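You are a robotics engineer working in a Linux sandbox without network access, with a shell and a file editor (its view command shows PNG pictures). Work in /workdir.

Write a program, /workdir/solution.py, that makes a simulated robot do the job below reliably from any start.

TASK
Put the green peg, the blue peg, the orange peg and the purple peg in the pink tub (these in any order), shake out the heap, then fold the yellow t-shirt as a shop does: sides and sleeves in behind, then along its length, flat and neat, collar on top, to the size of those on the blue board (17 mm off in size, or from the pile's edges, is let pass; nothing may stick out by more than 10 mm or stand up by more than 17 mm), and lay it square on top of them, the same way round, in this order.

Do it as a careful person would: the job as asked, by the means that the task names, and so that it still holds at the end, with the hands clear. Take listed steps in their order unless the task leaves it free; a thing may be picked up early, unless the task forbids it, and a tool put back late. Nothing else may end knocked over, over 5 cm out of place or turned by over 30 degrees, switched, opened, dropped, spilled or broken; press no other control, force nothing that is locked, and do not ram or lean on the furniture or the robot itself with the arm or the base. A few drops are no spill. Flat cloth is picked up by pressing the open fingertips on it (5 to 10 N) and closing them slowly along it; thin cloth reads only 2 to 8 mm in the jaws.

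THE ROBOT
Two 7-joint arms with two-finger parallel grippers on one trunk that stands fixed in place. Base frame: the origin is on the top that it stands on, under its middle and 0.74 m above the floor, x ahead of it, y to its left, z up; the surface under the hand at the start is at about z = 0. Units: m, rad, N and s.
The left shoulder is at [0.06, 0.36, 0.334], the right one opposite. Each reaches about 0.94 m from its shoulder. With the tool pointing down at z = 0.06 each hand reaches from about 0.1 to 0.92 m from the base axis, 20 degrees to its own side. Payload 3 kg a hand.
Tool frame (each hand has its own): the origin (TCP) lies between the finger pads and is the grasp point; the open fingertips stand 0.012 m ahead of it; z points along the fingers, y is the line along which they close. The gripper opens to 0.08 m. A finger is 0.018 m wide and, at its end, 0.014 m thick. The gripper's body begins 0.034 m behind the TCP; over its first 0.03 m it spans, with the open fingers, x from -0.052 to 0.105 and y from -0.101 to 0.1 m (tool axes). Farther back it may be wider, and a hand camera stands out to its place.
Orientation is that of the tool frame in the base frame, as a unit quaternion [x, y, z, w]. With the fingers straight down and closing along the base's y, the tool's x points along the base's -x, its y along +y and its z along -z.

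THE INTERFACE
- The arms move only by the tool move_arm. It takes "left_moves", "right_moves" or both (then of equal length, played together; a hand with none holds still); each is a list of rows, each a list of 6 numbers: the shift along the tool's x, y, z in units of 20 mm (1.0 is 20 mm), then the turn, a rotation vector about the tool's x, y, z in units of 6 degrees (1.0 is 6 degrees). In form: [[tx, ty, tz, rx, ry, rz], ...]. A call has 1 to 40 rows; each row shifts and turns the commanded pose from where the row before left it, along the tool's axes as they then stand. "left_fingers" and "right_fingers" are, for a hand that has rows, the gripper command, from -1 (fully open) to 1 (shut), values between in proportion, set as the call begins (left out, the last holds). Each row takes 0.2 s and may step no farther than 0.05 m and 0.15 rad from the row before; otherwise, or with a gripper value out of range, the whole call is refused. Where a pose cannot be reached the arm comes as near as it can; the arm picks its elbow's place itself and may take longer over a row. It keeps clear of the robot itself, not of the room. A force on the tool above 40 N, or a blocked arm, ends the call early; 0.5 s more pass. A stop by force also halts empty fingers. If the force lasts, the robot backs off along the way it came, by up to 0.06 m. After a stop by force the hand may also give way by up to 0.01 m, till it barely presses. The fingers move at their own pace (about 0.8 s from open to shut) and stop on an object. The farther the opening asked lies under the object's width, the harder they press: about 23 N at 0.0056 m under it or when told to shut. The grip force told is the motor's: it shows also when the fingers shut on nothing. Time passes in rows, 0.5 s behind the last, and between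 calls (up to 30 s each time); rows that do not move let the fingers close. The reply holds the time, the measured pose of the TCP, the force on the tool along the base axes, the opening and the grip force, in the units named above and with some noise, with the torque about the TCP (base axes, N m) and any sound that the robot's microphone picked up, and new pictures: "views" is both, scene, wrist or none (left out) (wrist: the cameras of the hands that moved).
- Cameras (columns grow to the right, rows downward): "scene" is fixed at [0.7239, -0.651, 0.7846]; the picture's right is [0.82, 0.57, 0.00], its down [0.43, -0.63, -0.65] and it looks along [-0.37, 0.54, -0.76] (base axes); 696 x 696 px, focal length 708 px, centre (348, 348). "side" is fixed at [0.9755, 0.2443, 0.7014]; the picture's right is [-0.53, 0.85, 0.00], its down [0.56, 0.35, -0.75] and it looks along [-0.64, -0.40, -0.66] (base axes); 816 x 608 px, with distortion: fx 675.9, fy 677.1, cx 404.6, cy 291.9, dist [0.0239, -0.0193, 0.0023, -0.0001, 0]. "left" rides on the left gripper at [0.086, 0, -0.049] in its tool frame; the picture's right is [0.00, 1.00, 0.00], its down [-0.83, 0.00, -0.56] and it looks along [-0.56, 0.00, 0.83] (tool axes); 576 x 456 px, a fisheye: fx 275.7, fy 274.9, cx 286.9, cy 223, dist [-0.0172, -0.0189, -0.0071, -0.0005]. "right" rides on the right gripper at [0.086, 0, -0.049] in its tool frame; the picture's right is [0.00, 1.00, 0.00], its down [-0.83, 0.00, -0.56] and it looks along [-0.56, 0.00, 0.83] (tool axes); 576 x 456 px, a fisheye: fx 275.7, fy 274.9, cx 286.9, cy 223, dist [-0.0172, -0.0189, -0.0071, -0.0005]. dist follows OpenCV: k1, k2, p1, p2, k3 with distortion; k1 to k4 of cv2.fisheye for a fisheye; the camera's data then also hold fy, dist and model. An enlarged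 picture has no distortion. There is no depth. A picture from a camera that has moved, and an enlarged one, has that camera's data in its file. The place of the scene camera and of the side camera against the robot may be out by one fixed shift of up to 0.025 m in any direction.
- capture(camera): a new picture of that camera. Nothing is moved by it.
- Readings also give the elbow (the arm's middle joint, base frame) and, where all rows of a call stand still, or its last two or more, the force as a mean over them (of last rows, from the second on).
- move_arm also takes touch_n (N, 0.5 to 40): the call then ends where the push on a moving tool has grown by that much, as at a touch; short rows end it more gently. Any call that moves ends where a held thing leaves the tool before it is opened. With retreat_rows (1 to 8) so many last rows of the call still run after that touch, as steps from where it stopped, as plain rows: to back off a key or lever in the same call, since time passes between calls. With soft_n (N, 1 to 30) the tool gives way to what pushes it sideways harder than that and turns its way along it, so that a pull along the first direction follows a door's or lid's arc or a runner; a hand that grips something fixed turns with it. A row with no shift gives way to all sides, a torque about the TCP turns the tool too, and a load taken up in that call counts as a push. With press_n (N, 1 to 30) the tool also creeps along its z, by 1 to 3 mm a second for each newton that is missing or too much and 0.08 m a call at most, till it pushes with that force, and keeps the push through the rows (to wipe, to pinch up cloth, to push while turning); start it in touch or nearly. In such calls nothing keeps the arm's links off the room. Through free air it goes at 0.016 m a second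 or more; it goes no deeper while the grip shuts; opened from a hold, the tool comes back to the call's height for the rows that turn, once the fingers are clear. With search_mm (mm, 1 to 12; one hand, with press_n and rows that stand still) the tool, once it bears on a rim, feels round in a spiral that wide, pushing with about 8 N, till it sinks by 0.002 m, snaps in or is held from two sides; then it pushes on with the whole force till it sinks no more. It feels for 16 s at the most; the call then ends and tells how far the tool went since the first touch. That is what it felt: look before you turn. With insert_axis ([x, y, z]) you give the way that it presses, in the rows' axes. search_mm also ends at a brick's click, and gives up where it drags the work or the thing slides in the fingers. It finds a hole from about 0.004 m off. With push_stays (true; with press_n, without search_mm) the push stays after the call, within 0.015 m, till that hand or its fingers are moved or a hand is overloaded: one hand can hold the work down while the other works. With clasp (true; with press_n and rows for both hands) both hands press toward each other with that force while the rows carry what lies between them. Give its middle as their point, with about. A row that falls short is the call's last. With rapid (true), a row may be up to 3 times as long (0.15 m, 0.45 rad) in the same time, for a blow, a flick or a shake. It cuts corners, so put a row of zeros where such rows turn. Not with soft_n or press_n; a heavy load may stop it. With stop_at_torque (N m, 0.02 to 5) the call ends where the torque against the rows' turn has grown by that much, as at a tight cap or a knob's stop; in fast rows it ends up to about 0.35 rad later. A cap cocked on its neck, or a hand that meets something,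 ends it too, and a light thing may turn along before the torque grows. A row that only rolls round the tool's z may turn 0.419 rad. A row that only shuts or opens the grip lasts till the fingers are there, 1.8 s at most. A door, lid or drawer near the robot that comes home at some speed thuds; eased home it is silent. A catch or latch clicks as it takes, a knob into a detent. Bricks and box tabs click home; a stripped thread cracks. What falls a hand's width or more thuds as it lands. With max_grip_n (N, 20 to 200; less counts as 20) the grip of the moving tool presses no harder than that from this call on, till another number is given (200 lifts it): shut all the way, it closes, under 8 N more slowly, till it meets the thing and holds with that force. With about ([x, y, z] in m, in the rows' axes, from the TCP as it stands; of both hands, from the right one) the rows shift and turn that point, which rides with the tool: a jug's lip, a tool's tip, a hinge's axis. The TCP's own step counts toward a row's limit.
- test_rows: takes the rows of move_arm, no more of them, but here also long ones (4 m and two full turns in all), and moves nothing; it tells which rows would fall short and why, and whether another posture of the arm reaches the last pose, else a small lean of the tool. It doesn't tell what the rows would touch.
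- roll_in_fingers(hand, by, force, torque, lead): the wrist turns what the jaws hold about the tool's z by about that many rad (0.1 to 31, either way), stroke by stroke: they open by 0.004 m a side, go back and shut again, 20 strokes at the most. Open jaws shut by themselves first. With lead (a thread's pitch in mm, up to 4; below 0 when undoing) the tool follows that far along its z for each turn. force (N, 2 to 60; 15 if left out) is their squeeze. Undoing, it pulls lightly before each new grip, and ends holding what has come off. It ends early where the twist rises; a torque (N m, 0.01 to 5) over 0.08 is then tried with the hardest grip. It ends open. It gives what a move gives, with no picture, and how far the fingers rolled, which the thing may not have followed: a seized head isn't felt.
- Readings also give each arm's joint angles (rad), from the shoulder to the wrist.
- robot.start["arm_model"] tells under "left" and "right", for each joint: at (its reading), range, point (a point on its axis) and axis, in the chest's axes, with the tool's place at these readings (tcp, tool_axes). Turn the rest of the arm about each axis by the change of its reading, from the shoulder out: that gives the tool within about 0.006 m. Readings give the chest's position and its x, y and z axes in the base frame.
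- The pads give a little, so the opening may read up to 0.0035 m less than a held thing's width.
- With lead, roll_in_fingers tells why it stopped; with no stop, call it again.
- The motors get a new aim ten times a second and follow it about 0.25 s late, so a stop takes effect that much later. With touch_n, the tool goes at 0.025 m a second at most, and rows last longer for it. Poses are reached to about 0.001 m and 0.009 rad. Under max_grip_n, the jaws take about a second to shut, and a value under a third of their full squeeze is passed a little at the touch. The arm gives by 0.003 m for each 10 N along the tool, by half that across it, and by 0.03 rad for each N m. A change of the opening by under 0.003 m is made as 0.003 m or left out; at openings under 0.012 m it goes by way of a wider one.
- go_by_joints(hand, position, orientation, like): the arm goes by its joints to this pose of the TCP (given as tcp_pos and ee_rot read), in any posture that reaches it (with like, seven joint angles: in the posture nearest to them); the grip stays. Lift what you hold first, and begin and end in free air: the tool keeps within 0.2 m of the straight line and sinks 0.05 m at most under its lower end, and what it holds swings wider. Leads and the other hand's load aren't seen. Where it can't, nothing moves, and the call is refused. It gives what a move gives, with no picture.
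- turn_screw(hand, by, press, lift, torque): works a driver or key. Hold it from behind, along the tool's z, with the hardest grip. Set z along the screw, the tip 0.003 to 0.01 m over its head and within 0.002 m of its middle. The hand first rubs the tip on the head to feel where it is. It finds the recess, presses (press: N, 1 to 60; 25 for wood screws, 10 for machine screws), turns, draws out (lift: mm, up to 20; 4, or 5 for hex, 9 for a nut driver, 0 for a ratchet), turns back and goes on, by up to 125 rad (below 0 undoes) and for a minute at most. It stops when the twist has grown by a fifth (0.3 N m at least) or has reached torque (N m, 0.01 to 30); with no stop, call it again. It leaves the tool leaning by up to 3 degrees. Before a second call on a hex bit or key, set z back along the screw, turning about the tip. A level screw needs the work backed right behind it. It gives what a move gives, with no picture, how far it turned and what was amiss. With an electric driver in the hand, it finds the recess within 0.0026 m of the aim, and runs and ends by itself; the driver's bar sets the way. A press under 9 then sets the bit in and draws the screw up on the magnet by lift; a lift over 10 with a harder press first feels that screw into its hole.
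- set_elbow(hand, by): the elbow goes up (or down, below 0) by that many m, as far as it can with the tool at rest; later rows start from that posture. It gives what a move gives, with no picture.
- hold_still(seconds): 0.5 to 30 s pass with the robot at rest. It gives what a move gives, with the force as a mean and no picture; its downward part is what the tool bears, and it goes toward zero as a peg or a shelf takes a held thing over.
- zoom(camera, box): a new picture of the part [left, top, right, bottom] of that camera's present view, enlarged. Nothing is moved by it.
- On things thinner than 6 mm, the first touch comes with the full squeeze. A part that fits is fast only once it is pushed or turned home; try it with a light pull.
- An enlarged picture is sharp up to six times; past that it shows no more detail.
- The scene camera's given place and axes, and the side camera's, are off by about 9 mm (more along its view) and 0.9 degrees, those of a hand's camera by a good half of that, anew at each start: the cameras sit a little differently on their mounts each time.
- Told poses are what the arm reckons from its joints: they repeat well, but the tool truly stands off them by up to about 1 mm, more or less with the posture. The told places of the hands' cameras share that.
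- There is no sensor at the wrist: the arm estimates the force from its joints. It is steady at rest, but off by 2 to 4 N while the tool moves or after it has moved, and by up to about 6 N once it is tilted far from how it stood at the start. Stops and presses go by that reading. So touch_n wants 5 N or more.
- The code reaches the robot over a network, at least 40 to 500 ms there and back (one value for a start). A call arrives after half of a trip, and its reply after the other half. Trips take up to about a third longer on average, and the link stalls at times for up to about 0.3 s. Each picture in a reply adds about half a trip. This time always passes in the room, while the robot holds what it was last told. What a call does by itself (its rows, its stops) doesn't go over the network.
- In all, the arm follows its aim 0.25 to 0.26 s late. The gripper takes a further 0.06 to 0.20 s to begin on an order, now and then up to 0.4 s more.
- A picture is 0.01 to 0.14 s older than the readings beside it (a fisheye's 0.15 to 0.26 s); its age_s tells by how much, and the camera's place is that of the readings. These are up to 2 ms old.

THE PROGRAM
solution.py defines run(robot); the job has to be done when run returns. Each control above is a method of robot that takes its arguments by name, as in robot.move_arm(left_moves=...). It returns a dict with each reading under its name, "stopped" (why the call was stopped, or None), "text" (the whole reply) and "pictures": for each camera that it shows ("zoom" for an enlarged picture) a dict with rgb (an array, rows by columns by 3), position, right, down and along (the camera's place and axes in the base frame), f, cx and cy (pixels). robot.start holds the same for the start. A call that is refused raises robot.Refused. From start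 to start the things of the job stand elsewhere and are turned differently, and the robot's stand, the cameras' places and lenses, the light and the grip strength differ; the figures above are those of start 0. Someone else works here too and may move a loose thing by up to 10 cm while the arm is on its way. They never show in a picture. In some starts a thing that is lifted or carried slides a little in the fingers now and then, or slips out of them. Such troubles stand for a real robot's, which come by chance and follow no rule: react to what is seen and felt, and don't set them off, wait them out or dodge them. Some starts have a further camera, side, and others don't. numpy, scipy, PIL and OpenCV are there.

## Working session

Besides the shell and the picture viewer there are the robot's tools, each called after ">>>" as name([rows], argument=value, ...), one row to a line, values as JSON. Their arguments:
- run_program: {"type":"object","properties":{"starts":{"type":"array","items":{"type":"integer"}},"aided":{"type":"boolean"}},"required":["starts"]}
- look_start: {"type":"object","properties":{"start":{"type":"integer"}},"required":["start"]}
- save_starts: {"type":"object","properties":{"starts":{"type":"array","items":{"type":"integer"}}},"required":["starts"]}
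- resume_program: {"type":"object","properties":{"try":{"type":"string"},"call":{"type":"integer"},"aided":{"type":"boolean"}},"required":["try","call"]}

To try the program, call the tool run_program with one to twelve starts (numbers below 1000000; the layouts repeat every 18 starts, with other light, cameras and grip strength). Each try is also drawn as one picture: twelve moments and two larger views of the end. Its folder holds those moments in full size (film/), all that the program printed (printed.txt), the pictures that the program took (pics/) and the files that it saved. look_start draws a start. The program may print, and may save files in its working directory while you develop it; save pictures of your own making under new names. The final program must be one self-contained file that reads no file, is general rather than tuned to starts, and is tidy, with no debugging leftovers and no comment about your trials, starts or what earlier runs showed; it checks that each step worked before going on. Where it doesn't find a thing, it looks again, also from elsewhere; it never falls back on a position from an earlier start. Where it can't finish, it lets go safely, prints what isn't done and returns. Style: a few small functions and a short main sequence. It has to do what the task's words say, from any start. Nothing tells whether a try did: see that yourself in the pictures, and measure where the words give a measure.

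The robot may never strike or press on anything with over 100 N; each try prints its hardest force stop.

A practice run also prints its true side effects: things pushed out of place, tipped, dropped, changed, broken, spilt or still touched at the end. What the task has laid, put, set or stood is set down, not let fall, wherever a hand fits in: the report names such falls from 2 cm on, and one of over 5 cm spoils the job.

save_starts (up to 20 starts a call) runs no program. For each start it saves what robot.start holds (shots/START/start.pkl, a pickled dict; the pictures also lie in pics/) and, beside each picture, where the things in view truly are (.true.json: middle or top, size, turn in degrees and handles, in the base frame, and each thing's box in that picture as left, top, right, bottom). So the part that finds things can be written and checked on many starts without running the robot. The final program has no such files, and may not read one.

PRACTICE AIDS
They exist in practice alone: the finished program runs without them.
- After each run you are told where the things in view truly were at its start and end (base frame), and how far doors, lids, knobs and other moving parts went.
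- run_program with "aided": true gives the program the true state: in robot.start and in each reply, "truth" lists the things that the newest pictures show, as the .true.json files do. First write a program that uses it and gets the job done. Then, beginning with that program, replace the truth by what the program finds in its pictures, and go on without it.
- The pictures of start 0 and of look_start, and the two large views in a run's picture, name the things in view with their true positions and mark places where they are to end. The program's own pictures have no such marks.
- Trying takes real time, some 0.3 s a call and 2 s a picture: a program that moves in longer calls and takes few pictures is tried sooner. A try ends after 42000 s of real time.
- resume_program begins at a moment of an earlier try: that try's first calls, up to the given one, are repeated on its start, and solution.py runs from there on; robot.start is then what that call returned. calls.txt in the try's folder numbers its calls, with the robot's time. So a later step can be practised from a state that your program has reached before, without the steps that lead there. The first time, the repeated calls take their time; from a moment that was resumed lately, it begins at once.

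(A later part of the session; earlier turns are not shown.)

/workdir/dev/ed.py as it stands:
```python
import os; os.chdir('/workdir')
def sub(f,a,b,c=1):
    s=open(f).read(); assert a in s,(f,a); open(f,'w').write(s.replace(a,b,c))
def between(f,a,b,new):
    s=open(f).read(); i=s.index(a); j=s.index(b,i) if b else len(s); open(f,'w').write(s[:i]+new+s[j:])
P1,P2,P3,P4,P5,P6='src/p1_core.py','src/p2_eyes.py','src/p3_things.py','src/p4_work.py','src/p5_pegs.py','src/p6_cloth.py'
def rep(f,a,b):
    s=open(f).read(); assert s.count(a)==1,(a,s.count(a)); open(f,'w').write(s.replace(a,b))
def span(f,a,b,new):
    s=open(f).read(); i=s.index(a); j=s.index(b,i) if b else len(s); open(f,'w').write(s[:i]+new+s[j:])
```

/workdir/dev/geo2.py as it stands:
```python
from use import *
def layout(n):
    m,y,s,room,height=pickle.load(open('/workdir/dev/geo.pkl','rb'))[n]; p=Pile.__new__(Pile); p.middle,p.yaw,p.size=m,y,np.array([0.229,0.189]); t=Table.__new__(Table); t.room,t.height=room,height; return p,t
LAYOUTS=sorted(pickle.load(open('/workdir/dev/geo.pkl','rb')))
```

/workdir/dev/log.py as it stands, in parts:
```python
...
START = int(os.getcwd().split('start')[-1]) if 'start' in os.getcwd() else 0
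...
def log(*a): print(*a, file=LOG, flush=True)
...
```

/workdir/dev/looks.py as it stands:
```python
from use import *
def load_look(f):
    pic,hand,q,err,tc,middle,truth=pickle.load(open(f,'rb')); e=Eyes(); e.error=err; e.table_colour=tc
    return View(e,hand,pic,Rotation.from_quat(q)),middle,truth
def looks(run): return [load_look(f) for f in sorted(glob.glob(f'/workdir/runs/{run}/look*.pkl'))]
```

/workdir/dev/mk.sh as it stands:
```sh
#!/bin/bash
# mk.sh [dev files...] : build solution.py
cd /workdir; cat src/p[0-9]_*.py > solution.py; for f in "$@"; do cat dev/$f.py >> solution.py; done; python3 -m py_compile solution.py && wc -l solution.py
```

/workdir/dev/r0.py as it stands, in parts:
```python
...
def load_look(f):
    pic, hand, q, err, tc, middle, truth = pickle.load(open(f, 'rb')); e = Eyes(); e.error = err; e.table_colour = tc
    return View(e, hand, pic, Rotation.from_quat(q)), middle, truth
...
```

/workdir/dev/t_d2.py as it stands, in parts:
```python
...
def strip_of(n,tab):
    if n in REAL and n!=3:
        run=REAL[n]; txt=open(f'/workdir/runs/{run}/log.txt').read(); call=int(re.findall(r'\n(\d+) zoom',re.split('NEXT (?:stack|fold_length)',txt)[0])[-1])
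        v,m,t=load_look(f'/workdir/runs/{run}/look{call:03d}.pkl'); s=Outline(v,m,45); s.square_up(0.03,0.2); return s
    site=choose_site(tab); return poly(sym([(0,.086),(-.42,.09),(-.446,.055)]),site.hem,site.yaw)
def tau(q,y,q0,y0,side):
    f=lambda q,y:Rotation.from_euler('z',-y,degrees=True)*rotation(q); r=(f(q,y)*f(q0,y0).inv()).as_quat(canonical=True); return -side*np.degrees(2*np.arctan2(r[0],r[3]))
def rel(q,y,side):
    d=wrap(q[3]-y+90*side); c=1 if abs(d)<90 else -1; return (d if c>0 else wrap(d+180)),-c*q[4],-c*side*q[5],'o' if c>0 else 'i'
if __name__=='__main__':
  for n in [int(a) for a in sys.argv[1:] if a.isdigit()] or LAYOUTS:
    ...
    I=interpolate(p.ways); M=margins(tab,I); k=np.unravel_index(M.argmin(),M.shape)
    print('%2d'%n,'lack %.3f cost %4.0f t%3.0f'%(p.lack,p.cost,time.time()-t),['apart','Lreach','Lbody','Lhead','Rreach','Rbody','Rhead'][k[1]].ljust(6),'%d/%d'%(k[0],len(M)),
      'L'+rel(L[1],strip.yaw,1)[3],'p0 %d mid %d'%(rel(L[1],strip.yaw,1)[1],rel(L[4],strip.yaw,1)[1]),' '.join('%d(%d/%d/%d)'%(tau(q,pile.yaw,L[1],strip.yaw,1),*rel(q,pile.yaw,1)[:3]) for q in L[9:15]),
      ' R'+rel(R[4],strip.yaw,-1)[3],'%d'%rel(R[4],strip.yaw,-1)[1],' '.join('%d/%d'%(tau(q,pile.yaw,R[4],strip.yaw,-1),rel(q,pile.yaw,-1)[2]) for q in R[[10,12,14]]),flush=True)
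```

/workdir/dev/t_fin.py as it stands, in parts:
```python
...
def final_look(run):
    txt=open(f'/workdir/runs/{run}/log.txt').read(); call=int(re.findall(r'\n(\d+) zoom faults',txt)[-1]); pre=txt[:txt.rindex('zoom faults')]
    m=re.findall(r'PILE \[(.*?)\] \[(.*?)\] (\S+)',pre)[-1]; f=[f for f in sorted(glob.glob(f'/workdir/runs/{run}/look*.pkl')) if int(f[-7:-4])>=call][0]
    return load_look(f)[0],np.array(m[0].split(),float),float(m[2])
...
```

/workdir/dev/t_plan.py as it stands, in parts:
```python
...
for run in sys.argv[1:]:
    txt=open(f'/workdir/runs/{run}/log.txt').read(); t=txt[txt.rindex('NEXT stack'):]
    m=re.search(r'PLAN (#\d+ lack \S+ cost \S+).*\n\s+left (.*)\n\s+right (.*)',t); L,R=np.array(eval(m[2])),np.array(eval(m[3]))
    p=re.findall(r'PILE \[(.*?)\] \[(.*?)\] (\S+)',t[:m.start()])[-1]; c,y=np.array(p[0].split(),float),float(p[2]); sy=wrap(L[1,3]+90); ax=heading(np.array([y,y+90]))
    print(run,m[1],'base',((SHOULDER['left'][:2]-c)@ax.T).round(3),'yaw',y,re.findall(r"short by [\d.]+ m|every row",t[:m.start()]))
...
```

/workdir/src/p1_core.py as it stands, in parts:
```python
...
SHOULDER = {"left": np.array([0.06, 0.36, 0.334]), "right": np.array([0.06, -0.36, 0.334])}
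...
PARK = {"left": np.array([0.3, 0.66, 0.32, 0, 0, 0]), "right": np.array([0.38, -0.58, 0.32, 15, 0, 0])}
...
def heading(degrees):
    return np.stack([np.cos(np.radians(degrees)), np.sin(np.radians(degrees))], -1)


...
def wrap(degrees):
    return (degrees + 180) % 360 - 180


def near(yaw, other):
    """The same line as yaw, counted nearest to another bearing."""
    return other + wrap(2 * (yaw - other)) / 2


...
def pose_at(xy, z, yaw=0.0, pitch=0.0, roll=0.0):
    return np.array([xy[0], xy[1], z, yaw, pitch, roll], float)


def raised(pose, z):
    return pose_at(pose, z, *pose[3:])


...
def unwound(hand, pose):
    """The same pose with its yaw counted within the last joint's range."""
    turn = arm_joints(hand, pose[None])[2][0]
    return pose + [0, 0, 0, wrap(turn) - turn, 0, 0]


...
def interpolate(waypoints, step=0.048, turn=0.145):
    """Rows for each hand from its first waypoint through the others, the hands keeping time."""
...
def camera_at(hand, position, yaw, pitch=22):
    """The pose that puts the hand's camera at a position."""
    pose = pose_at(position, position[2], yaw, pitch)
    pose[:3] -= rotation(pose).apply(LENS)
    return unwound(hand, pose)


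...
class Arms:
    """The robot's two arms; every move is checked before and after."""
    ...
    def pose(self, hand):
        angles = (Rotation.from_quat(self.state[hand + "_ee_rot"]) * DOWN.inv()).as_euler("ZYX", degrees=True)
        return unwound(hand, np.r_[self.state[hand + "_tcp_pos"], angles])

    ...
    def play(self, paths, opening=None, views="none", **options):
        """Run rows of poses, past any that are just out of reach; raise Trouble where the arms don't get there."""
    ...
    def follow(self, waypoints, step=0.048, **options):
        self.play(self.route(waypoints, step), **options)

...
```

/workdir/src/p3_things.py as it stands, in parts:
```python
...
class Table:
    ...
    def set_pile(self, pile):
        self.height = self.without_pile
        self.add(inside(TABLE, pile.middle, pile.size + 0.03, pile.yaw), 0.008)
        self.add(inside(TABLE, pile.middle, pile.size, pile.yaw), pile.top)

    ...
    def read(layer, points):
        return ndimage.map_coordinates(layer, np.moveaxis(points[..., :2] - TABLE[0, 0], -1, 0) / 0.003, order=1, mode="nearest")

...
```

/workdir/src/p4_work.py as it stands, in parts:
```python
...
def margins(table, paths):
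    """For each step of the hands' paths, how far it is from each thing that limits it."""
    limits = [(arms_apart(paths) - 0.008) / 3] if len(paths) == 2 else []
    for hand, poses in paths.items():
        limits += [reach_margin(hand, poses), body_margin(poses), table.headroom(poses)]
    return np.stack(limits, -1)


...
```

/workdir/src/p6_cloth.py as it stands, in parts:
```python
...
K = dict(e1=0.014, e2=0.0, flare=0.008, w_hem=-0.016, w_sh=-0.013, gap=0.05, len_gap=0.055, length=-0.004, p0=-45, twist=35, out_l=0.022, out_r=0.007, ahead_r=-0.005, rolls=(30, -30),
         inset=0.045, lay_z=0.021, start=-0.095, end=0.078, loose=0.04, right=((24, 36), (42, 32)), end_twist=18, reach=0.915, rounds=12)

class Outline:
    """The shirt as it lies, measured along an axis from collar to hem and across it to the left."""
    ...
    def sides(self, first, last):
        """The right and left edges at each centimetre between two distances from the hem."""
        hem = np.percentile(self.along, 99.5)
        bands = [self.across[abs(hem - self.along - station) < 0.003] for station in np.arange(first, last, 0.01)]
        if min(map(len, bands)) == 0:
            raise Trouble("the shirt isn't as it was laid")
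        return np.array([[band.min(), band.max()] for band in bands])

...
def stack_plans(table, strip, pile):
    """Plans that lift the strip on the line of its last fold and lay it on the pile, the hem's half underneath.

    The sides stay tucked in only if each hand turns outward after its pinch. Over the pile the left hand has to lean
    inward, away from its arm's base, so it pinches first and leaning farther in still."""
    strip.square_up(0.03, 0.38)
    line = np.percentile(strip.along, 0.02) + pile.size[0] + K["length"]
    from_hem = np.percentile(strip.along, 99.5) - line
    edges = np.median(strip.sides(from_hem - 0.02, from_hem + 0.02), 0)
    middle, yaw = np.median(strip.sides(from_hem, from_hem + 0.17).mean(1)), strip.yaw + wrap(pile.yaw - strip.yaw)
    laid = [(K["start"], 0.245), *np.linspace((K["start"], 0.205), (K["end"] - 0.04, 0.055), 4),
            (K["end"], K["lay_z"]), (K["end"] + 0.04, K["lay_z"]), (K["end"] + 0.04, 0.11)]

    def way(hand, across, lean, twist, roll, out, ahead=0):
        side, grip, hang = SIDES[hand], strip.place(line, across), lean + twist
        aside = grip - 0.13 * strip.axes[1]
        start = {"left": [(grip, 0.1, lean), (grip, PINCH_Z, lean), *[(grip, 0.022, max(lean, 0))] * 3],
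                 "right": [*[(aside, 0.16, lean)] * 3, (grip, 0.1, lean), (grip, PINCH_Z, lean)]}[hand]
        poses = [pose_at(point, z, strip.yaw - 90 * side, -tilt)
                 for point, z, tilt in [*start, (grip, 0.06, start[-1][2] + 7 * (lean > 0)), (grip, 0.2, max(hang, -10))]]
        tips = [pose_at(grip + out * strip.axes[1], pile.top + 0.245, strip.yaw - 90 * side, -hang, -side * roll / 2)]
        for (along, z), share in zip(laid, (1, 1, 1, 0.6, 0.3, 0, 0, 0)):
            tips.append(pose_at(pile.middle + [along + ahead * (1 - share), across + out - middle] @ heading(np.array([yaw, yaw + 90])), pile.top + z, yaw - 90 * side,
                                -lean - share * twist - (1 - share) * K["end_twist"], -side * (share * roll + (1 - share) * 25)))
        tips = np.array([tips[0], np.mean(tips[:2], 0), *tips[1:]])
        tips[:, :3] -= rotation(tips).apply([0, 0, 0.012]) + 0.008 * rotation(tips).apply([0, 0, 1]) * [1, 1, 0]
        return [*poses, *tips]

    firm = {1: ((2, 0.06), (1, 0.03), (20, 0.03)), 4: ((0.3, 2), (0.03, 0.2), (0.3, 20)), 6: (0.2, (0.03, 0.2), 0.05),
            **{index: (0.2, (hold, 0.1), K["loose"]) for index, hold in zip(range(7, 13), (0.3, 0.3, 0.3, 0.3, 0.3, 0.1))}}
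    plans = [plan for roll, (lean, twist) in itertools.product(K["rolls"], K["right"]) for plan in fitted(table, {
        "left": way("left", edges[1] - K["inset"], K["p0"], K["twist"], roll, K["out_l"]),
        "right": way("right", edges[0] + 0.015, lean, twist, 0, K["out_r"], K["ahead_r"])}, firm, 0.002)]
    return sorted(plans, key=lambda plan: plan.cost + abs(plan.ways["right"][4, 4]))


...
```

```bash
cd /workdir; cp -r src dev/src_v11; cat > /tmp/e.py <<'E'
from ed import *
rep(P6,'''yaw = np.median(strip.sides(from_hem, from_hem + 0.17).mean(1)), strip.yaw + wrap(pile.yaw - strip.yaw)''','''yaw = np.median(strip.sides(from_hem, from_hem + 0.17).mean(1)), strip.yaw + wrap(pile.yaw - strip.yaw) - K["skew"]''')
rep(P6,'''        for (along, z), share in zip(laid, (1, 1, 1, 0.6, 0.3, 0, 0, 0)):''','''        for (along, z), share, late in zip(laid, (1, 1, 1, 0.6, 0.3, 0, 0, 0), K["late"] if roll < 0 else (1, 1, 1, 0.6, 0.3, 0, 0, 0)):''')
rep(P6,'''-side * (share * roll + (1 - share) * 25)))''','''-side * (late * roll + (1 - late) * 25)))''')
rep(P6,'''**{index: (0.2, (hold, 0.1), K["loose"]) for index, hold in zip(range(7, 13), (0.3, 0.3, 0.3, 0.3, 0.3, 0.1))}}''','''**{index: (0.2, (hold, min(hold, 0.1)), K["loose"]) for index, hold in enumerate(K["holds"], 7)}}''')
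rep(P6,'''rounds=12)''','''rounds=12,
         skew=3.5, late=(1, 1, 1, 0.6, 0.3, 0, 0, 0), holds=(0.3, 0.3, 0.3, 0.3, 0.3, 0.1))''')
E
PYTHONPATH=dev:$PYTHONPATH python3 /tmp/e.py; cat > dev/t_d4.py <<'E'
from t_d2 import *
def real(start):
    run=glob.glob(f'/workdir/runs/02[89]_start{start}')[0]; txt=open(run+'/log.txt').read(); pre=txt[:txt.rindex('NEXT stack')]; call=int(re.findall(r'\n(\d+) zoom',pre)[-1])
    v,m,t=load_look([f for f in sorted(glob.glob(run+'/look*.pkl')) if int(f[-7:-4])>=call][0]); y=float(re.findall(r'NEXT stack yaw (\S+)',txt)[-1]); s=Outline(v,m,y)
    p=re.findall(r'PILE \[(.*?)\] \[(.*?)\] (\S+)',txt[:txt.index('PLAN',txt.rindex('NEXT stack'))])[-1]
    pile,tab=layout(start%18 if start%18 in LAYOUTS else 0)
    if start%18 not in LAYOUTS or start%18==5: tab.height=tab.height*0
    pile.middle,pile.yaw=np.array(p[0].split(),float),float(p[2]); tab.without_pile=tab.height; tab.set_pile(pile); return s,pile,tab
if __name__=='__main__':
  for n in [int(a) for a in sys.argv[1:] if a.isdigit()]:
    if n>17: strip,pile,tab=real(n)
    else: pile,tab=layout(n); strip=strip_of(n,tab)
    t=time.time(); P=list(stack_plans(tab,strip,pile)); print(n,len(P),'plans %.0f s'%(time.time()-t),'base',((SHOULDER['left'][:2]-pile.middle)@heading(np.array([pile.yaw,pile.yaw+90])).T).round(3))
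    for p in [p for p in P if p.lack<0.008][:K.get('show',3)]:
        L,R=p.ways['left'],p.ways['right']; I=interpolate(p.ways); M=margins(tab,I); k=np.unravel_index(M.argmin(),M.shape)
        print('   lack %.3f cost %4.0f'%(p.lack,p.cost),['apart','Lreach','Lbody','Lhead','Rreach','Rbody','Rhead'][k[1]].ljust(6),'%d/%d'%(k[0],len(M)),
      'L'+rel(L[1],strip.yaw,1)[3],'%d'%(rel(L[1],strip.yaw,1)[1]),' '.join('%d(%d/%d/%d)'%(tau(q,pile.yaw,L[1],strip.yaw,1),*rel(q,pile.yaw,1)[:3]) for q in L[9:16]),
      ' R'+rel(R[4],strip.yaw,-1)[3],'%d'%rel(R[4],strip.yaw,-1)[1],' '.join('%d/%d'%(tau(q,pile.yaw,R[4],strip.yaw,-1),rel(q,pile.yaw,-1)[2]) for q in R[[10,12,14]]),flush=True)
E
cd dev; export OMP_NUM_THREADS=1; python3 -c "from geo2 import *; print(LAYOUTS)"; python3 t_d4.py 289 299 302 303 13; echo; python3 t_d4.py "holds=(.3,.3,.3,.3,.3,.3,.2,.05)" 289 299 302 303 13; echo;  python3 t_d4.py "holds=(.3,.3,.3,.3,.3,.3,.2,.05)" "late=(1,1,1.3,1.3,1,0,0,0)" 289 299 302 303 13
```

```text
[0, 1, 2, 3, 4, 5, 6, 7, 8, 9, 10, 11, 12, 13, 14, 16]
289 16 plans 10 s base [0.055 0.196]
   lack 0.004 cost   42 apart  47/59 Lo -42 33(-3/-10/-26) 33(-3/-10/-26) 33(-3/-10/-35) 10(-13/-38/-52) -3(8/-47/23) 6(3/-36/37) 13(2/-29/33)  Ri 43 30/0 34/18 24/17
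   lack 0.006 cost   66 apart  45/58 Lo -42 33(-2/-10/-26) 32(-2/-10/-26) 31(-3/-12/-33) 7(-18/-40/-37) -2(6/-46/24) 6(7/-38/38) 17(4/-26/34)  Ro 23 36/0 44/15 30/18
   lack 0.005 cost   63 apart  47/60 Lo -42 33(-3/-10/-26) 33(-3/-10/-26) 33(-3/-10/-37) 13(-15/-36/-52) -3(11/-47/20) 6(6/-38/40) 18(5/-26/36)  Ri 38 22/0 39/18 24/18
299 16 plans 9 s base [0.093 0.2  ]
   lack 0.000 cost   42 apart  39/52 Lo -43 33(-3/-10/5) 32(-3/-10/-5) 26(-5/-18/-22) -17(1/-61/26) -3(-3/-46/36) 1(0/-41/30) 6(-2/-36/33)  Ro 22 39/-12 48/-29 22/-1
   lack 0.000 cost   48 Lreach 42/61 Lo -43 33(-3/-10/1) 33(-4/-10/-5) 28(-7/-17/-34) -5(5/-49/13) -9(-9/-50/49) 0(-2/-43/41) 9(-4/-32/35)  Ro 22 51/-6 54/-35 37/29
   lack 0.000 cost   38 Lreach 33/49 Lo -43 33(-3/-10/5) 32(-3/-11/-5) 23(0/-19/-19) -19(1/-63/27) -3(-2/-46/36) 1(-2/-41/33) 6(-2/-36/32)  Ri 43 34/-10 34/-26 24/10
302 16 plans 7 s base [0.032 0.212]
   lack 0.006 cost   51 Lbody  28/56 Lo -43 36(-4/-7/-20) 34(-3/-8/-15) 22(1/-20/-26) 2(-15/-43/-30) 3(2/-40/20) 13(5/-30/34) 21(1/-21/27)  Ro 23 36/0 48/14 28/20
   lack 0.000 cost   53 apart  42/53 Lo -43 31(-4/-11/0) 27(-4/-16/-10) 14(-8/-29/-19) -6(-1/-49/31) 6(-4/-35/31) 12(-2/-30/27) 13(-2/-28/26)  Ro 23 50/-9 53/-15 36/12
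   lack 0.007 cost   60 Lbody  29/51 Lo -43 37(-4/-6/-21) 36(-4/-7/-17) 21(0/-21/-25) 2(-7/-41/-22) 1(2/-41/16) 12(0/-30/28) 17(-2/-25/25)  Ro 24 49/0 53/11 34/21
303 16 plans 8 s base [0.071 0.223]
   lack 0.000 cost   33 apart  39/51 Lo -43 33(-3/-10/6) 32(-4/-11/-4) 23(-7/-20/-20) -5(5/-50/23) 3(-1/-39/30) 10(0/-32/29) 14(0/-29/27)  Ro 23 37/-5 46/-11 29/16
   lack 0.001 cost   33 apart  39/48 Lo -43 34(-3/-10/-30) 34(-3/-10/-30) 32(-3/-11/-32) 6(-7/-37/-10) 3(-1/-39/11) 7(2/-36/28) 14(-3/-28/25)  Ro 24 49/0 49/9 35/17
   lack 0.003 cost   39 apart  39/51 Lo -42 33(-3/-10/-30) 33(-3/-10/-30) 33(-3/-10/-30) 8(-10/-35/-18) 2(-3/-39/11) 8(7/-36/34) 16(0/-26/29)  Ro 23 36/0 37/11 29/23
13 16 plans 10 s base [0.07  0.201]
   lack 0.003 cost   45 apart  48/59 Lo -43 34(-3/-10/-30) 34(-3/-10/-30) 34(-4/-10/-33) 13(-20/-37/-49) -3(2/-47/29) 4(1/-39/37) 11(0/-32/33)  Ri 43 30/0 34/19 24/14
   lack 0.003 cost   58 apart  50/64 Lo -42 33(-3/-10/-29) 33(-3/-10/-28) 33(-4/-10/-31) 16(-17/-35/-61) -3(2/-46/26) 4(2/-39/38) 16(1/-26/39)  Ri 36 23/0 34/20 26/13
   lack 0.006 cost   91 apart  44/55 Lo -42 33(-3/-10/-30) 33(-3/-10/-30) 31(-3/-11/-33) 7(-19/-39/-33) -3(0/-45/16) 2(7/-41/40) 13(4/-30/35)  Ro 23 36/0 38/14 33/16

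289 16 plans 10 s base [0.055 0.196]
   lack 0.004 cost   93 apart  47/61 Lo -42 33(-3/-10/-26) 33(-3/-10/-26) 33(-3/-10/-36) 12(-11/-35/-55) -4(11/-48/21) 7(1/-35/43) 17(4/-25/36)  Ro 23 36/0 49/17 34/12
   lack 0.003 cost   74 apart  45/58 Lo -42 33(-3/-10/-26) 33(-3/-10/-26) 33(-3/-10/-35) 12(-11/-35/-56) -3(9/-47/21) 7(0/-35/40) 14(1/-28/34)  Ri 43 30/0 34/16 26/13
   lack 0.004 cost   98 apart  46/60 Lo -42 33(-3/-10/-26) 33(-3/-10/-26) 33(-3/-10/-37) 13(-11/-34/-55) -3(11/-48/20) 7(1/-35/44) 18(5/-25/37)  Ri 37 22/0 38/17 23/13
299 16 plans 8 s base [0.093 0.2  ]
   lack 0.003 cost   47 Lreach 38/52 Lo -43 34(-3/-10/-30) 34(-3/-10/-31) 34(-3/-10/-37) 24(-1/-19/-44) 5(4/-38/-24) -9(3/-53/57) 2(0/-41/43)  Ri 43 30/0 27/7 29/6
   lack 0.004 cost   73 apart  40/53 Lo -43 34(-3/-10/-30) 34(-3/-10/-30) 34(-3/-10/-32) 20(-2/-24/-39) 3(1/-39/-20) -6(5/-52/56) 6(2/-37/39)  Ri 34 25/0 23/12 29/11
   lack 0.005 cost   90 apart  40/52 Lo -43 34(-3/-10/-30) 34(-3/-10/-30) 33(-3/-10/-30) 11(-10/-33/-26) 0(-5/-43/-3) -2(8/-47/42) 8(3/-36/37)  Ro 22 37/0 35/11 34/18
302 16 plans 10 s base [0.032 0.212]
   lack 0.000 cost   74 Lreach 37/53 Lo -43 29(-8/-13/7) 12(-27/-25/21) 2(-27/-27/55) 13(-15/-20/66) 16(-6/-24/49) 19(-3/-22/36) 19(-3/-22/31)  Ro 23 43/-11 34/-8 33/20
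   lack 0.000 cost   83 Lreach 41/55 Lo -43 29(-8/-13/7) 13(-20/-27/17) 4(-30/-29/37) 7(-18/-26/62) 14(-7/-26/46) 14(-4/-27/29) 14(-4/-27/27)  Ro 23 50/-5 47/-2 35/14
   lack 0.005 cost   89 Lbody  28/56 Lo -43 36(-4/-7/-20) 34(-3/-9/-15) 22(1/-20/-26) 4(-13/-41/-33) 2(4/-40/19) 14(2/-29/36) 21(1/-21/27)  Ro 23 36/0 49/15 29/19
303 16 plans 6 s base [0.071 0.223]
   lack 0.002 cost   49 apart  40/51 Lo -43 34(-3/-10/-30) 34(-3/-10/-30) 34(-3/-10/-32) 13(-8/-32/-32) 3(-1/-39/5) 8(3/-36/39) 16(1/-27/30)  Ro 23 36/0 39/12 37/22
   lack 0.001 cost   55 apart  39/48 Lo -43 34(-3/-10/-30) 34(-3/-10/-30) 33(-3/-11/-32) 8(-8/-35/-14) 3(-1/-40/10) 7(1/-35/28) 14(-3/-28/25)  Ro 24 49/0 49/10 35/16
   lack 0.000 cost   38 apart  43/53 Lo -43 34(-3/-10/-30) 34(-3/-10/-30) 34(-3/-10/-32) 17(-14/-31/-42) 3(2/-40/15) 8(0/-34/34) 16(0/-27/29)  Ri 43 30/0 34/14 22/15
13 16 plans 9 s base [0.07  0.201]
   lack 0.003 cost   77 apart  48/62 Lo -42 33(-3/-10/-30) 33(-3/-10/-30) 33(-3/-10/-37) 21(-12/-28/-65) -5(10/-49/21) 2(0/-39/44) 12(4/-31/38)  Ro 23 36/0 43/14 35/8
   lack 0.001 cost   64 apart  48/61 Lo -42 33(-3/-10/-30) 33(-3/-10/-31) 33(-3/-10/-40) 19(-11/-30/-67) -4(7/-48/24) 5(0/-37/38) 9(-1/-32/33)  Ri 43 30/0 34/18 26/8
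   lack 0.002 cost   84 apart  49/62 Lo -42 33(-3/-10/-29) 33(-3/-10/-29) 33(-4/-10/-33) 20(-13/-29/-63) -5(9/-48/21) 4(0/-38/40) 14(1/-28/39)  Ri 36 23/0 34/19 27/3

289 16 plans 9 s base [0.055 0.196]
   lack 0.005 cost   73 apart  49/58 Lo -42 32(-2/-10/-26) 32(-2/-10/-27) 31(0/-11/-38) 25(-3/-18/-49) 0(-11/-47/-59) 2(4/-40/14) 12(5/-31/31)  Ro 23 50/0 45/10 37/4
   lack 0.004 cost   55 apart  48/57 Lo -42 32(-2/-10/-26) 32(-2/-10/-26) 32(-1/-10/-38) 26(-3/-17/-49) 0(-10/-47/-59) 2(4/-40/17) 14(3/-28/33)  Ri 43 30/0 25/10 34/13
   lack 0.005 cost   81 apart  48/58 Lo -42 33(-2/-10/-26) 32(-2/-10/-26) 33(-2/-10/-36) 25(-3/-18/-48) -1(-12/-48/-59) 3(3/-39/18) 18(6/-26/40)  Ri 38 21/0 12/10 39/16
299 16 plans 7 s base [0.093 0.2  ]
   lack 0.001 cost   38 apart  50/59 Lo -43 34(-3/-10/-29) 34(-3/-10/-29) 34(-3/-10/-45) 28(-4/-17/-48) 12(-16/-39/-68) 1(3/-42/22) 9(3/-35/38)  Ro 22 37/0 31/10 40/8
   lack 0.002 cost   42 apart  49/58 Lo -43 34(-3/-10/-29) 34(-3/-10/-29) 34(-3/-10/-45) 27(-3/-17/-49) 9(-13/-40/-58) 0(3/-43/20) 8(2/-35/37)  Ro 22 51/0 47/10 38/6
   lack 0.001 cost   28 apart  46/55 Lo -43 34(-3/-10/-29) 34(-3/-10/-29) 35(-3/-10/-45) 28(-3/-17/-47) 8(-12/-40/-58) 1(3/-43/22) 8(0/-35/34)  Ri 43 30/0 26/10 34/14
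302 16 plans 8 s base [0.032 0.212]
   lack 0.000 cost   74 Lreach 37/53 Lo -43 29(-8/-13/7) 12(-27/-25/21) 2(-27/-27/55) 13(-15/-20/66) 16(-6/-24/49) 19(-3/-22/36) 19(-3/-22/31)  Ro 23 43/-11 34/-8 33/20
   lack 0.000 cost   83 Lreach 41/55 Lo -43 29(-8/-13/7) 13(-20/-27/17) 4(-30/-29/37) 7(-18/-26/62) 14(-7/-26/46) 14(-4/-27/29) 14(-4/-27/27)  Ro 23 50/-5 47/-2 35/14
   lack 0.000 cost   81 apart  1/52 Lo -43 26(-10/-15/14) 8(-25/-27/35) 5(-30/-24/53) 13(-14/-20/68) 18(-5/-22/51) 22(-2/-19/41) 22(-1/-20/40)  Ri 35 35/-28 19/-9 11/14
303 16 plans 7 s base [0.071 0.223]
   lack 0.001 cost   28 apart  45/52 Lo -43 34(-3/-10/-30) 34(-3/-10/-30) 34(-3/-10/-46) 27(-3/-17/-48) 6(-4/-38/-47) 6(1/-37/18) 12(-1/-30/23)  Ro 23 50/0 45/10 37/9
   lack 0.003 cost   34 apart  44/52 Lo -43 34(-3/-10/-30) 34(-3/-10/-30) 34(-3/-10/-46) 27(-3/-17/-47) 5(-10/-41/-44) 7(2/-35/19) 15(1/-28/28)  Ro 23 36/0 30/10 38/16
   lack 0.000 cost   21 apart  43/52 Lo -43 34(-3/-10/-30) 34(-3/-10/-30) 35(-3/-10/-46) 28(-3/-17/-47) 9(-12/-38/-45) 4(2/-39/18) 15(2/-29/27)  Ri 43 30/0 25/10 34/15
13 16 plans 11 s base [0.07  0.201]
   lack 0.002 cost   58 apart  52/61 Lo -42 33(-3/-10/-30) 33(-3/-10/-30) 33(-3/-10/-47) 26(-3/-17/-51) 4(-12/-43/-70) 1(3/-41/17) 10(1/-31/36)  Ro 23 50/0 46/10 38/1
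   lack 0.002 cost   45 apart  52/60 Lo -42 33(-3/-10/-30) 33(-3/-10/-30) 34(-3/-10/-46) 26(-4/-17/-48) 3(-14/-46/-67) 2(1/-40/20) 10(2/-32/32)  Ri 43 30/0 25/10 34/12
   lack 0.004 cost   67 apart  52/61 Lo -42 33(-3/-10/-30) 33(-3/-10/-30) 33(-3/-10/-46) 26(-4/-17/-49) 2(-13/-46/-68) 1(0/-40/20) 13(4/-30/38)  Ro 23 36/0 30/10 39/6
```

```bash
cd /workdir; cat > dev/x20.py <<'E'


def push_test(robot):
    arms = Arms(robot); hand = 'left'
    lean, z0, z1, step, pieces = {293: (40, .0175, .0175, .012, 1), 5: (40, .0165, .021, .012, 1), 23: (30, .0165, .0165, .012, 1),
                                  41: (20, .0155, .0155, .012, 1), 59: (40, .0175, .0175, .03, 1), 77: (40, .0175, .0175, .012, 5)}[START]
    def board():
        arms.travel({hand: camera_at(hand, np.r_[0.5, 0.5, 0.42], 12)}, views='wrist')
        T = {t['name']: t for t in arms.state['truth']}; b = T['laundry board']
        print('  board', b['centre'][:2], b['yaw'], 'white', np.round(np.subtract(T['folded white t-shirt']['centre'], b['centre'])[:2], 3).tolist())
        return np.array(b['centre'][:2]), near(b['yaw'], -18)
    arms.travel(PARK)
    middle, yaw = board()
    for way_round in (-1, 1, -1, 1):
        travel, far = yaw + 90 * way_round, 0.126
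        touch = middle - (0.11 + 0.0077) * heading(travel)
        at = lambda out, z: unwound(hand, pose_at(touch + out * heading(travel), z, travel + 180, lean))
        arms.travel({hand: at(-0.025, 0.13)}, opening=0.08); arms.follow({hand: [at(-0.025, 0.03)]})
        try:
            for i in range(pieces):
                s = (i + 1) / pieces; end = at(far * s, z0 + (z1 - z0) * s)
                arms.play(interpolate({hand: [arms.pose(hand), *([at(-0.025, z0), at(0, z0)] if i == 0 else []), end, end, end, end]}, step))
                F = np.array(arms.state['left_force']); print('  ', way_round, 'F', round(F[:2] @ heading(travel), 1), F[2], 'z', arms.pose(hand)[2].round(4))
        except Trouble as e: print('  ', way_round, 'STOP', str(e)[20:40], round((arms.pose(hand)[:2] - touch) @ heading(travel), 3), arms.pose(hand)[2].round(4))
        p = arms.pose(hand); back = p - np.r_[0.02 * heading(travel), 0, 0, 0, 0]
        arms.follow({hand: [back, raised(back, 0.1)]})
        middle, yaw = board()
MAIN = push_test
E
dev/mk.sh log x20
```

```text
1406 solution.py
```

>>> run_program(starts=[293,5,23,41,59,77], aided=true)

```text
start 293: the program ran to its end; ended at 43 s after 15 calls; force stops 1, the hardest at 40 N; side effects: ts board was pushed out of place; picture: runs/029_start293/film.png
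truly, at the start (base frame, m): green peg middle [0.662, 0.051, 0.009], turned -7.0 degrees; tub top [0.366, -0.13, 0.004], turned 103.0 degrees; blue peg middle [0.653, 0.136, 0.009], turned 80.0 degrees; orange peg middle [0.647, 0.281, 0.009], turned 115.0 degrees; purple peg middle [0.489, 0.083, 0.009], turned 91.0 degrees; yellow t-shirt middle [0.194, -0.167, 0.032], its own corners (two of the hem, then the upper outer ends) [[0.274, -0.163, 0.001], [0.201, -0.17, 0.001], [0.144, -0.068, 0.001], [0.25, -0.244, 0.001]], the middle of its top edge [0.11, -0.145, 0.005], 21% lying open; washing basin middle [0.584, -0.163, 0.03], turned 97.0 degrees; pink tub middle [0.366, -0.13, 0.028], turned 103.0 degrees
truly, at the end (base frame, m): green peg middle [0.662, 0.051, 0.009], turned -7.0 degrees; tub top [0.366, -0.13, 0.004], turned 103.0 degrees; blue peg middle [0.653, 0.136, 0.009], turned 80.0 degrees; orange peg middle [0.647, 0.281, 0.009], turned 115.0 degrees; purple peg middle [0.489, 0.083, 0.009], turned 91.0 degrees; yellow t-shirt middle [0.194, -0.167, 0.032], its own corners (two of the hem, then the upper outer ends) [[0.274, -0.163, 0.001], [0.201, -0.17, 0.001], [0.144, -0.068, 0.001], [0.25, -0.244, 0.001]], the middle of its top edge [0.11, -0.145, 0.005], 21% lying open; folded white t-shirt middle [0.632, 0.532, 0.039], turned 84.0 degrees; folded red t-shirt middle [0.634, 0.534, 0.018], turned 81.0 degrees; laundry board middle [0.634, 0.526, 0.004], turned 84.0 degrees
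  board [0.545, 0.562] 72.0 white [-0.002, 0.004]
   -1 STOP stopped in row 9 (le 0.022 0.0193
  board [0.49, 0.543] 84.0 white [-0.002, 0.006]
   1 F -2.2 1.7 z 0.0185
  board [0.634, 0.526] 84.0 white [-0.002, 0.006]
STOP 15 OutOfReach('a place is out of reach') ['travel', 'play']
calls 15 real 227

start 5: the program ran to its end; ended at 42 s after 15 calls; force stops 1, the hardest at 40 N; side effects: ts board was pushed out of place; picture: runs/029_start5/film.png
truly, at the start (base frame, m): green peg middle [0.662, 0.051, 0.009], turned -7.0 degrees; tub top [0.366, -0.13, 0.004], turned 103.0 degrees; blue peg middle [0.653, 0.137, 0.009], turned 80.0 degrees; orange peg middle [0.647, 0.281, 0.009], turned 115.0 degrees; purple peg middle [0.489, 0.083, 0.009], turned 91.0 degrees; yellow t-shirt middle [0.194, -0.167, 0.032], its own corners (two of the hem, then the upper outer ends) [[0.274, -0.162, 0.001], [0.201, -0.17, 0.001], [0.144, -0.068, 0.001], [0.25, -0.244, 0.001]], the middle of its top edge [0.11, -0.145, 0.005], 21% lying open; washing basin middle [0.584, -0.163, 0.03], turned 97.0 degrees; pink tub middle [0.366, -0.13, 0.028], turned 103.0 degrees
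truly, at the end (base frame, m): green peg middle [0.662, 0.051, 0.009], turned -7.0 degrees; tub top [0.366, -0.13, 0.004], turned 103.0 degrees; blue peg middle [0.653, 0.137, 0.009], turned 80.0 degrees; orange peg middle [0.647, 0.281, 0.009], turned 115.0 degrees; purple peg middle [0.489, 0.083, 0.009], turned 91.0 degrees; yellow t-shirt middle [0.194, -0.167, 0.032], its own corners (two of the hem, then the upper outer ends) [[0.274, -0.162, 0.001], [0.201, -0.17, 0.001], [0.144, -0.068, 0.001], [0.25, -0.244, 0.001]], the middle of its top edge [0.11, -0.145, 0.005], 21% lying open; folded white t-shirt middle [0.637, 0.531, 0.039], turned 81.0 degrees; folded red t-shirt middle [0.639, 0.533, 0.018], turned 79.0 degrees; laundry board middle [0.639, 0.526, 0.004], turned 81.0 degrees
  board [0.545, 0.562] 72.0 white [-0.002, 0.004]
   -1 STOP stopped in row 8 (le 0.014 0.0184
  board [0.499, 0.549] 81.0 white [-0.002, 0.005]
   1 F -1.6 -0.7 z 0.021
  board [0.639, 0.526] 81.0 white [-0.002, 0.005]
STOP 15 OutOfReach('a place is out of reach') ['travel', 'play']
calls 15 real 222

start 23: the program ran to its end; ended at 36 s after 13 calls; force stops 1, the hardest at 40 N; side effects: ts board was pushed out of place; picture: runs/029_start23/film.png
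truly, at the start (base frame, m): green peg middle [0.662, 0.051, 0.009], turned -7.0 degrees; tub top [0.366, -0.13, 0.004], turned 103.0 degrees; blue peg middle [0.653, 0.137, 0.009], turned 80.0 degrees; orange peg middle [0.647, 0.281, 0.009], turned 115.0 degrees; purple peg middle [0.489, 0.083, 0.009], turned 91.0 degrees; yellow t-shirt middle [0.194, -0.167, 0.032], its own corners (two of the hem, then the upper outer ends) [[0.274, -0.162, 0.001], [0.201, -0.17, 0.001], [0.144, -0.068, 0.001], [0.25, -0.244, 0.001]], the middle of its top edge [0.11, -0.145, 0.005], 21% lying open; washing basin middle [0.584, -0.163, 0.03], turned 97.0 degrees; pink tub middle [0.366, -0.13, 0.028], turned 103.0 degrees
truly, at the end (base frame, m): green peg middle [0.662, 0.051, 0.009], turned -7.0 degrees; tub top [0.366, -0.13, 0.004], turned 103.0 degrees; blue peg middle [0.653, 0.137, 0.009], turned 80.0 degrees; orange peg middle [0.647, 0.281, 0.009], turned 115.0 degrees; purple peg middle [0.489, 0.083, 0.009], turned 91.0 degrees; yellow t-shirt middle [0.194, -0.167, 0.032], its own corners (two of the hem, then the upper outer ends) [[0.274, -0.162, 0.001], [0.201, -0.17, 0.001], [0.144, -0.068, 0.001], [0.25, -0.244, 0.001]], the middle of its top edge [0.11, -0.145, 0.005], 21% lying open; folded white t-shirt middle [0.672, 0.525, 0.039], turned 75.0 degrees; folded red t-shirt middle [0.674, 0.522, 0.018], turned 72.0 degrees; laundry board middle [0.674, 0.521, 0.004], turned 73.0 degrees
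  board [0.545, 0.562] 72.0 white [-0.002, 0.004]
   -1 STOP stopped in row 6 (le -0.01 0.0175
  board [0.536, 0.563] 73.0 white [-0.002, 0.004]
   1 F -5.2 5.0 z 0.0179
  board [0.674, 0.521] 73.0 white [-0.002, 0.004]
STOP 13 OutOfReach('a place is out of reach') ['travel', 'play']
calls 13 real 197

start 41: the program ran to its end; ended at 42 s after 15 calls; force stops 1, the hardest at 40 N; side effects: ts board was pushed out of place; picture: runs/029_start41/film.png
truly, at the start (base frame, m): green peg middle [0.662, 0.051, 0.009], turned -7.0 degrees; tub top [0.366, -0.13, 0.004], turned 103.0 degrees; blue peg middle [0.653, 0.137, 0.009], turned 80.0 degrees; orange peg middle [0.647, 0.281, 0.009], turned 115.0 degrees; purple peg middle [0.489, 0.083, 0.009], turned 91.0 degrees; yellow t-shirt middle [0.194, -0.167, 0.032], its own corners (two of the hem, then the upper outer ends) [[0.274, -0.162, 0.001], [0.201, -0.17, 0.001], [0.144, -0.068, 0.001], [0.25, -0.244, 0.001]], the middle of its top edge [0.11, -0.145, 0.005], 21% lying open; washing basin middle [0.584, -0.163, 0.03], turned 97.0 degrees; pink tub middle [0.366, -0.13, 0.028], turned 103.0 degrees; folded white t-shirt middle [0.543, 0.566, 0.039], turned 73.0 degrees; folded red t-shirt middle [0.545, 0.562, 0.018], turned 71.0 degrees; laundry board middle [0.545, 0.562, 0.004], turned 72.0 degrees
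truly, at the end (base frame, m): green peg middle [0.662, 0.051, 0.009], turned -7.0 degrees; tub top [0.366, -0.13, 0.004], turned 103.0 degrees; blue peg middle [0.653, 0.137, 0.009], turned 80.0 degrees; orange peg middle [0.647, 0.281, 0.009], turned 115.0 degrees; purple peg middle [0.489, 0.083, 0.009], turned 91.0 degrees; yellow t-shirt middle [0.194, -0.167, 0.032], its own corners (two of the hem, then the upper outer ends) [[0.274, -0.162, 0.001], [0.201, -0.17, 0.001], [0.144, -0.068, 0.001], [0.25, -0.244, 0.001]], the middle of its top edge [0.11, -0.145, 0.005], 21% lying open; folded white t-shirt middle [0.658, 0.53, 0.039], turned 80.0 degrees; folded red t-shirt middle [0.66, 0.53, 0.018], turned 77.0 degrees; laundry board middle [0.66, 0.525, 0.004], turned 79.0 degrees
  board [0.545, 0.562] 72.0 white [-0.002, 0.004]
   -1 STOP stopped in row 8 (le 0.006 0.0195
  board [0.514, 0.552] 79.0 white [-0.002, 0.005]
   1 F -3.3 2.7 z 0.017
  board [0.66, 0.525] 79.0 white [-0.002, 0.005]
STOP 15 OutOfReach('a place is out of reach') ['travel', 'play']
calls 15 real 219

start 59: the program ran to its end; ended at 40 s after 15 calls; force stops 1, the hardest at 40 N; side effects: ts board was pushed out of place; picture: runs/029_start59/film.png
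truly, at the start (base frame, m): green peg middle [0.662, 0.051, 0.009], turned -7.0 degrees; tub top [0.366, -0.13, 0.004], turned 103.0 degrees; blue peg middle [0.653, 0.137, 0.009], turned 80.0 degrees; orange peg middle [0.647, 0.281, 0.009], turned 115.0 degrees; purple peg middle [0.489, 0.083, 0.009], turned 91.0 degrees; yellow t-shirt middle [0.194, -0.167, 0.032], its own corners (two of the hem, then the upper outer ends) [[0.274, -0.162, 0.001], [0.201, -0.17, 0.001], [0.144, -0.068, 0.001], [0.25, -0.244, 0.001]], the middle of its top edge [0.11, -0.145, 0.005], 21% lying open; washing basin middle [0.584, -0.163, 0.03], turned 97.0 degrees; pink tub middle [0.366, -0.13, 0.028], turned 103.0 degrees
truly, at the end (base frame, m): green peg middle [0.662, 0.051, 0.009], turned -7.0 degrees; tub top [0.366, -0.13, 0.004], turned 103.0 degrees; blue peg middle [0.653, 0.137, 0.009], turned 80.0 degrees; orange peg middle [0.647, 0.281, 0.009], turned 115.0 degrees; purple peg middle [0.489, 0.083, 0.009], turned 91.0 degrees; yellow t-shirt middle [0.194, -0.167, 0.032], its own corners (two of the hem, then the upper outer ends) [[0.274, -0.162, 0.001], [0.201, -0.17, 0.001], [0.144, -0.068, 0.001], [0.25, -0.244, 0.001]], the middle of its top edge [0.11, -0.145, 0.005], 21% lying open; folded white t-shirt middle [0.669, 0.524, 0.039], turned 73.0 degrees; folded red t-shirt middle [0.671, 0.52, 0.018], turned 70.0 degrees; laundry board middle [0.671, 0.519, 0.004], turned 72.0 degrees
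  board [0.545, 0.562] 72.0 white [-0.002, 0.004]
   -1 STOP stopped in row 4 (le -0.006 0.0201
  board [0.533, 0.564] 73.0 white [-0.001, 0.004]
   1 F -2.8 2.4 z 0.0189
  board [0.671, 0.519] 72.0 white [-0.002, 0.005]
STOP 15 OutOfReach('a place is out of reach') ['travel', 'play']
calls 15 real 216

start 77: the program ran to its end; ended at 43 s after 19 calls; force stops 1, the hardest at 40 N; side effects: ts board was pushed out of place; picture: runs/029_start77/film.png
truly, at the start (base frame, m): green peg middle [0.662, 0.051, 0.009], turned -7.0 degrees; tub top [0.366, -0.13, 0.004], turned 103.0 degrees; blue peg middle [0.653, 0.137, 0.009], turned 80.0 degrees; orange peg middle [0.647, 0.281, 0.009], turned 115.0 degrees; purple peg middle [0.489, 0.083, 0.009], turned 91.0 degrees; yellow t-shirt middle [0.194, -0.167, 0.032], its own corners (two of the hem, then the upper outer ends) [[0.274, -0.162, 0.001], [0.201, -0.17, 0.001], [0.144, -0.068, 0.001], [0.25, -0.244, 0.001]], the middle of its top edge [0.11, -0.145, 0.005], 21% lying open; washing basin middle [0.584, -0.163, 0.03], turned 97.0 degrees; pink tub middle [0.366, -0.13, 0.028], turned 103.0 degrees
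truly, at the end (base frame, m): green peg middle [0.662, 0.051, 0.009], turned -7.0 degrees; tub top [0.366, -0.13, 0.004], turned 103.0 degrees; blue peg middle [0.653, 0.137, 0.009], turned 80.0 degrees; orange peg middle [0.647, 0.281, 0.009], turned 115.0 degrees; purple peg middle [0.489, 0.083, 0.009], turned 91.0 degrees; yellow t-shirt middle [0.194, -0.167, 0.032], its own corners (two of the hem, then the upper outer ends) [[0.274, -0.162, 0.001], [0.201, -0.17, 0.001], [0.144, -0.068, 0.001], [0.25, -0.244, 0.001]], the middle of its top edge [0.11, -0.145, 0.005], 21% lying open; folded white t-shirt middle [0.667, 0.526, 0.039], turned 74.0 degrees; folded red t-shirt middle [0.669, 0.523, 0.018], turned 72.0 degrees; laundry board middle [0.669, 0.522, 0.004], turned 73.0 degrees
  board [0.545, 0.562] 72.0 white [-0.002, 0.004]
   -1 STOP stopped in row 6 (le -0.004 0.019
  board [0.53, 0.564] 73.0 white [-0.002, 0.004]
   1 F -1.5 1.4 z 0.0183
   1 F -4.2 4.9 z 0.0182
   1 F -4.8 8.4 z 0.0182
   1 F -4.7 10.5 z 0.0182
   1 F -5.0 9.9 z 0.0183
  board [0.669, 0.522] 73.0 white [-0.002, 0.004]
STOP 19 OutOfReach('a place is out of reach') ['travel', 'play']
calls 19 real 249
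```

```bash
cd /workdir; python3 - <<'E'
s=open('dev/x20.py').read()
s=s.replace("near(b['yaw'], -18)","near(b['yaw'] - 90, -18)")
s=s.replace("""{293: (40, .0175, .0175, .012, 1), 5: (40, .0165, .021, .012, 1), 23: (30, .0165, .0165, .012, 1),
                                  41: (20, .0155, .0155, .012, 1), 59: (40, .0175, .0175, .03, 1), 77: (40, .0175, .0175, .012, 5)}""","""{293: (40, .0175, .0175, .012, 1), 5: (40, .0165, .021, .012, 3), 23: (20, .015, .0155, .012, 3),
                                  41: (30, .0155, .019, .012, 3)}""")
open('dev/x20.py','w').write(s)
E
dev/mk.sh log x20
```

```text
1406 solution.py
```

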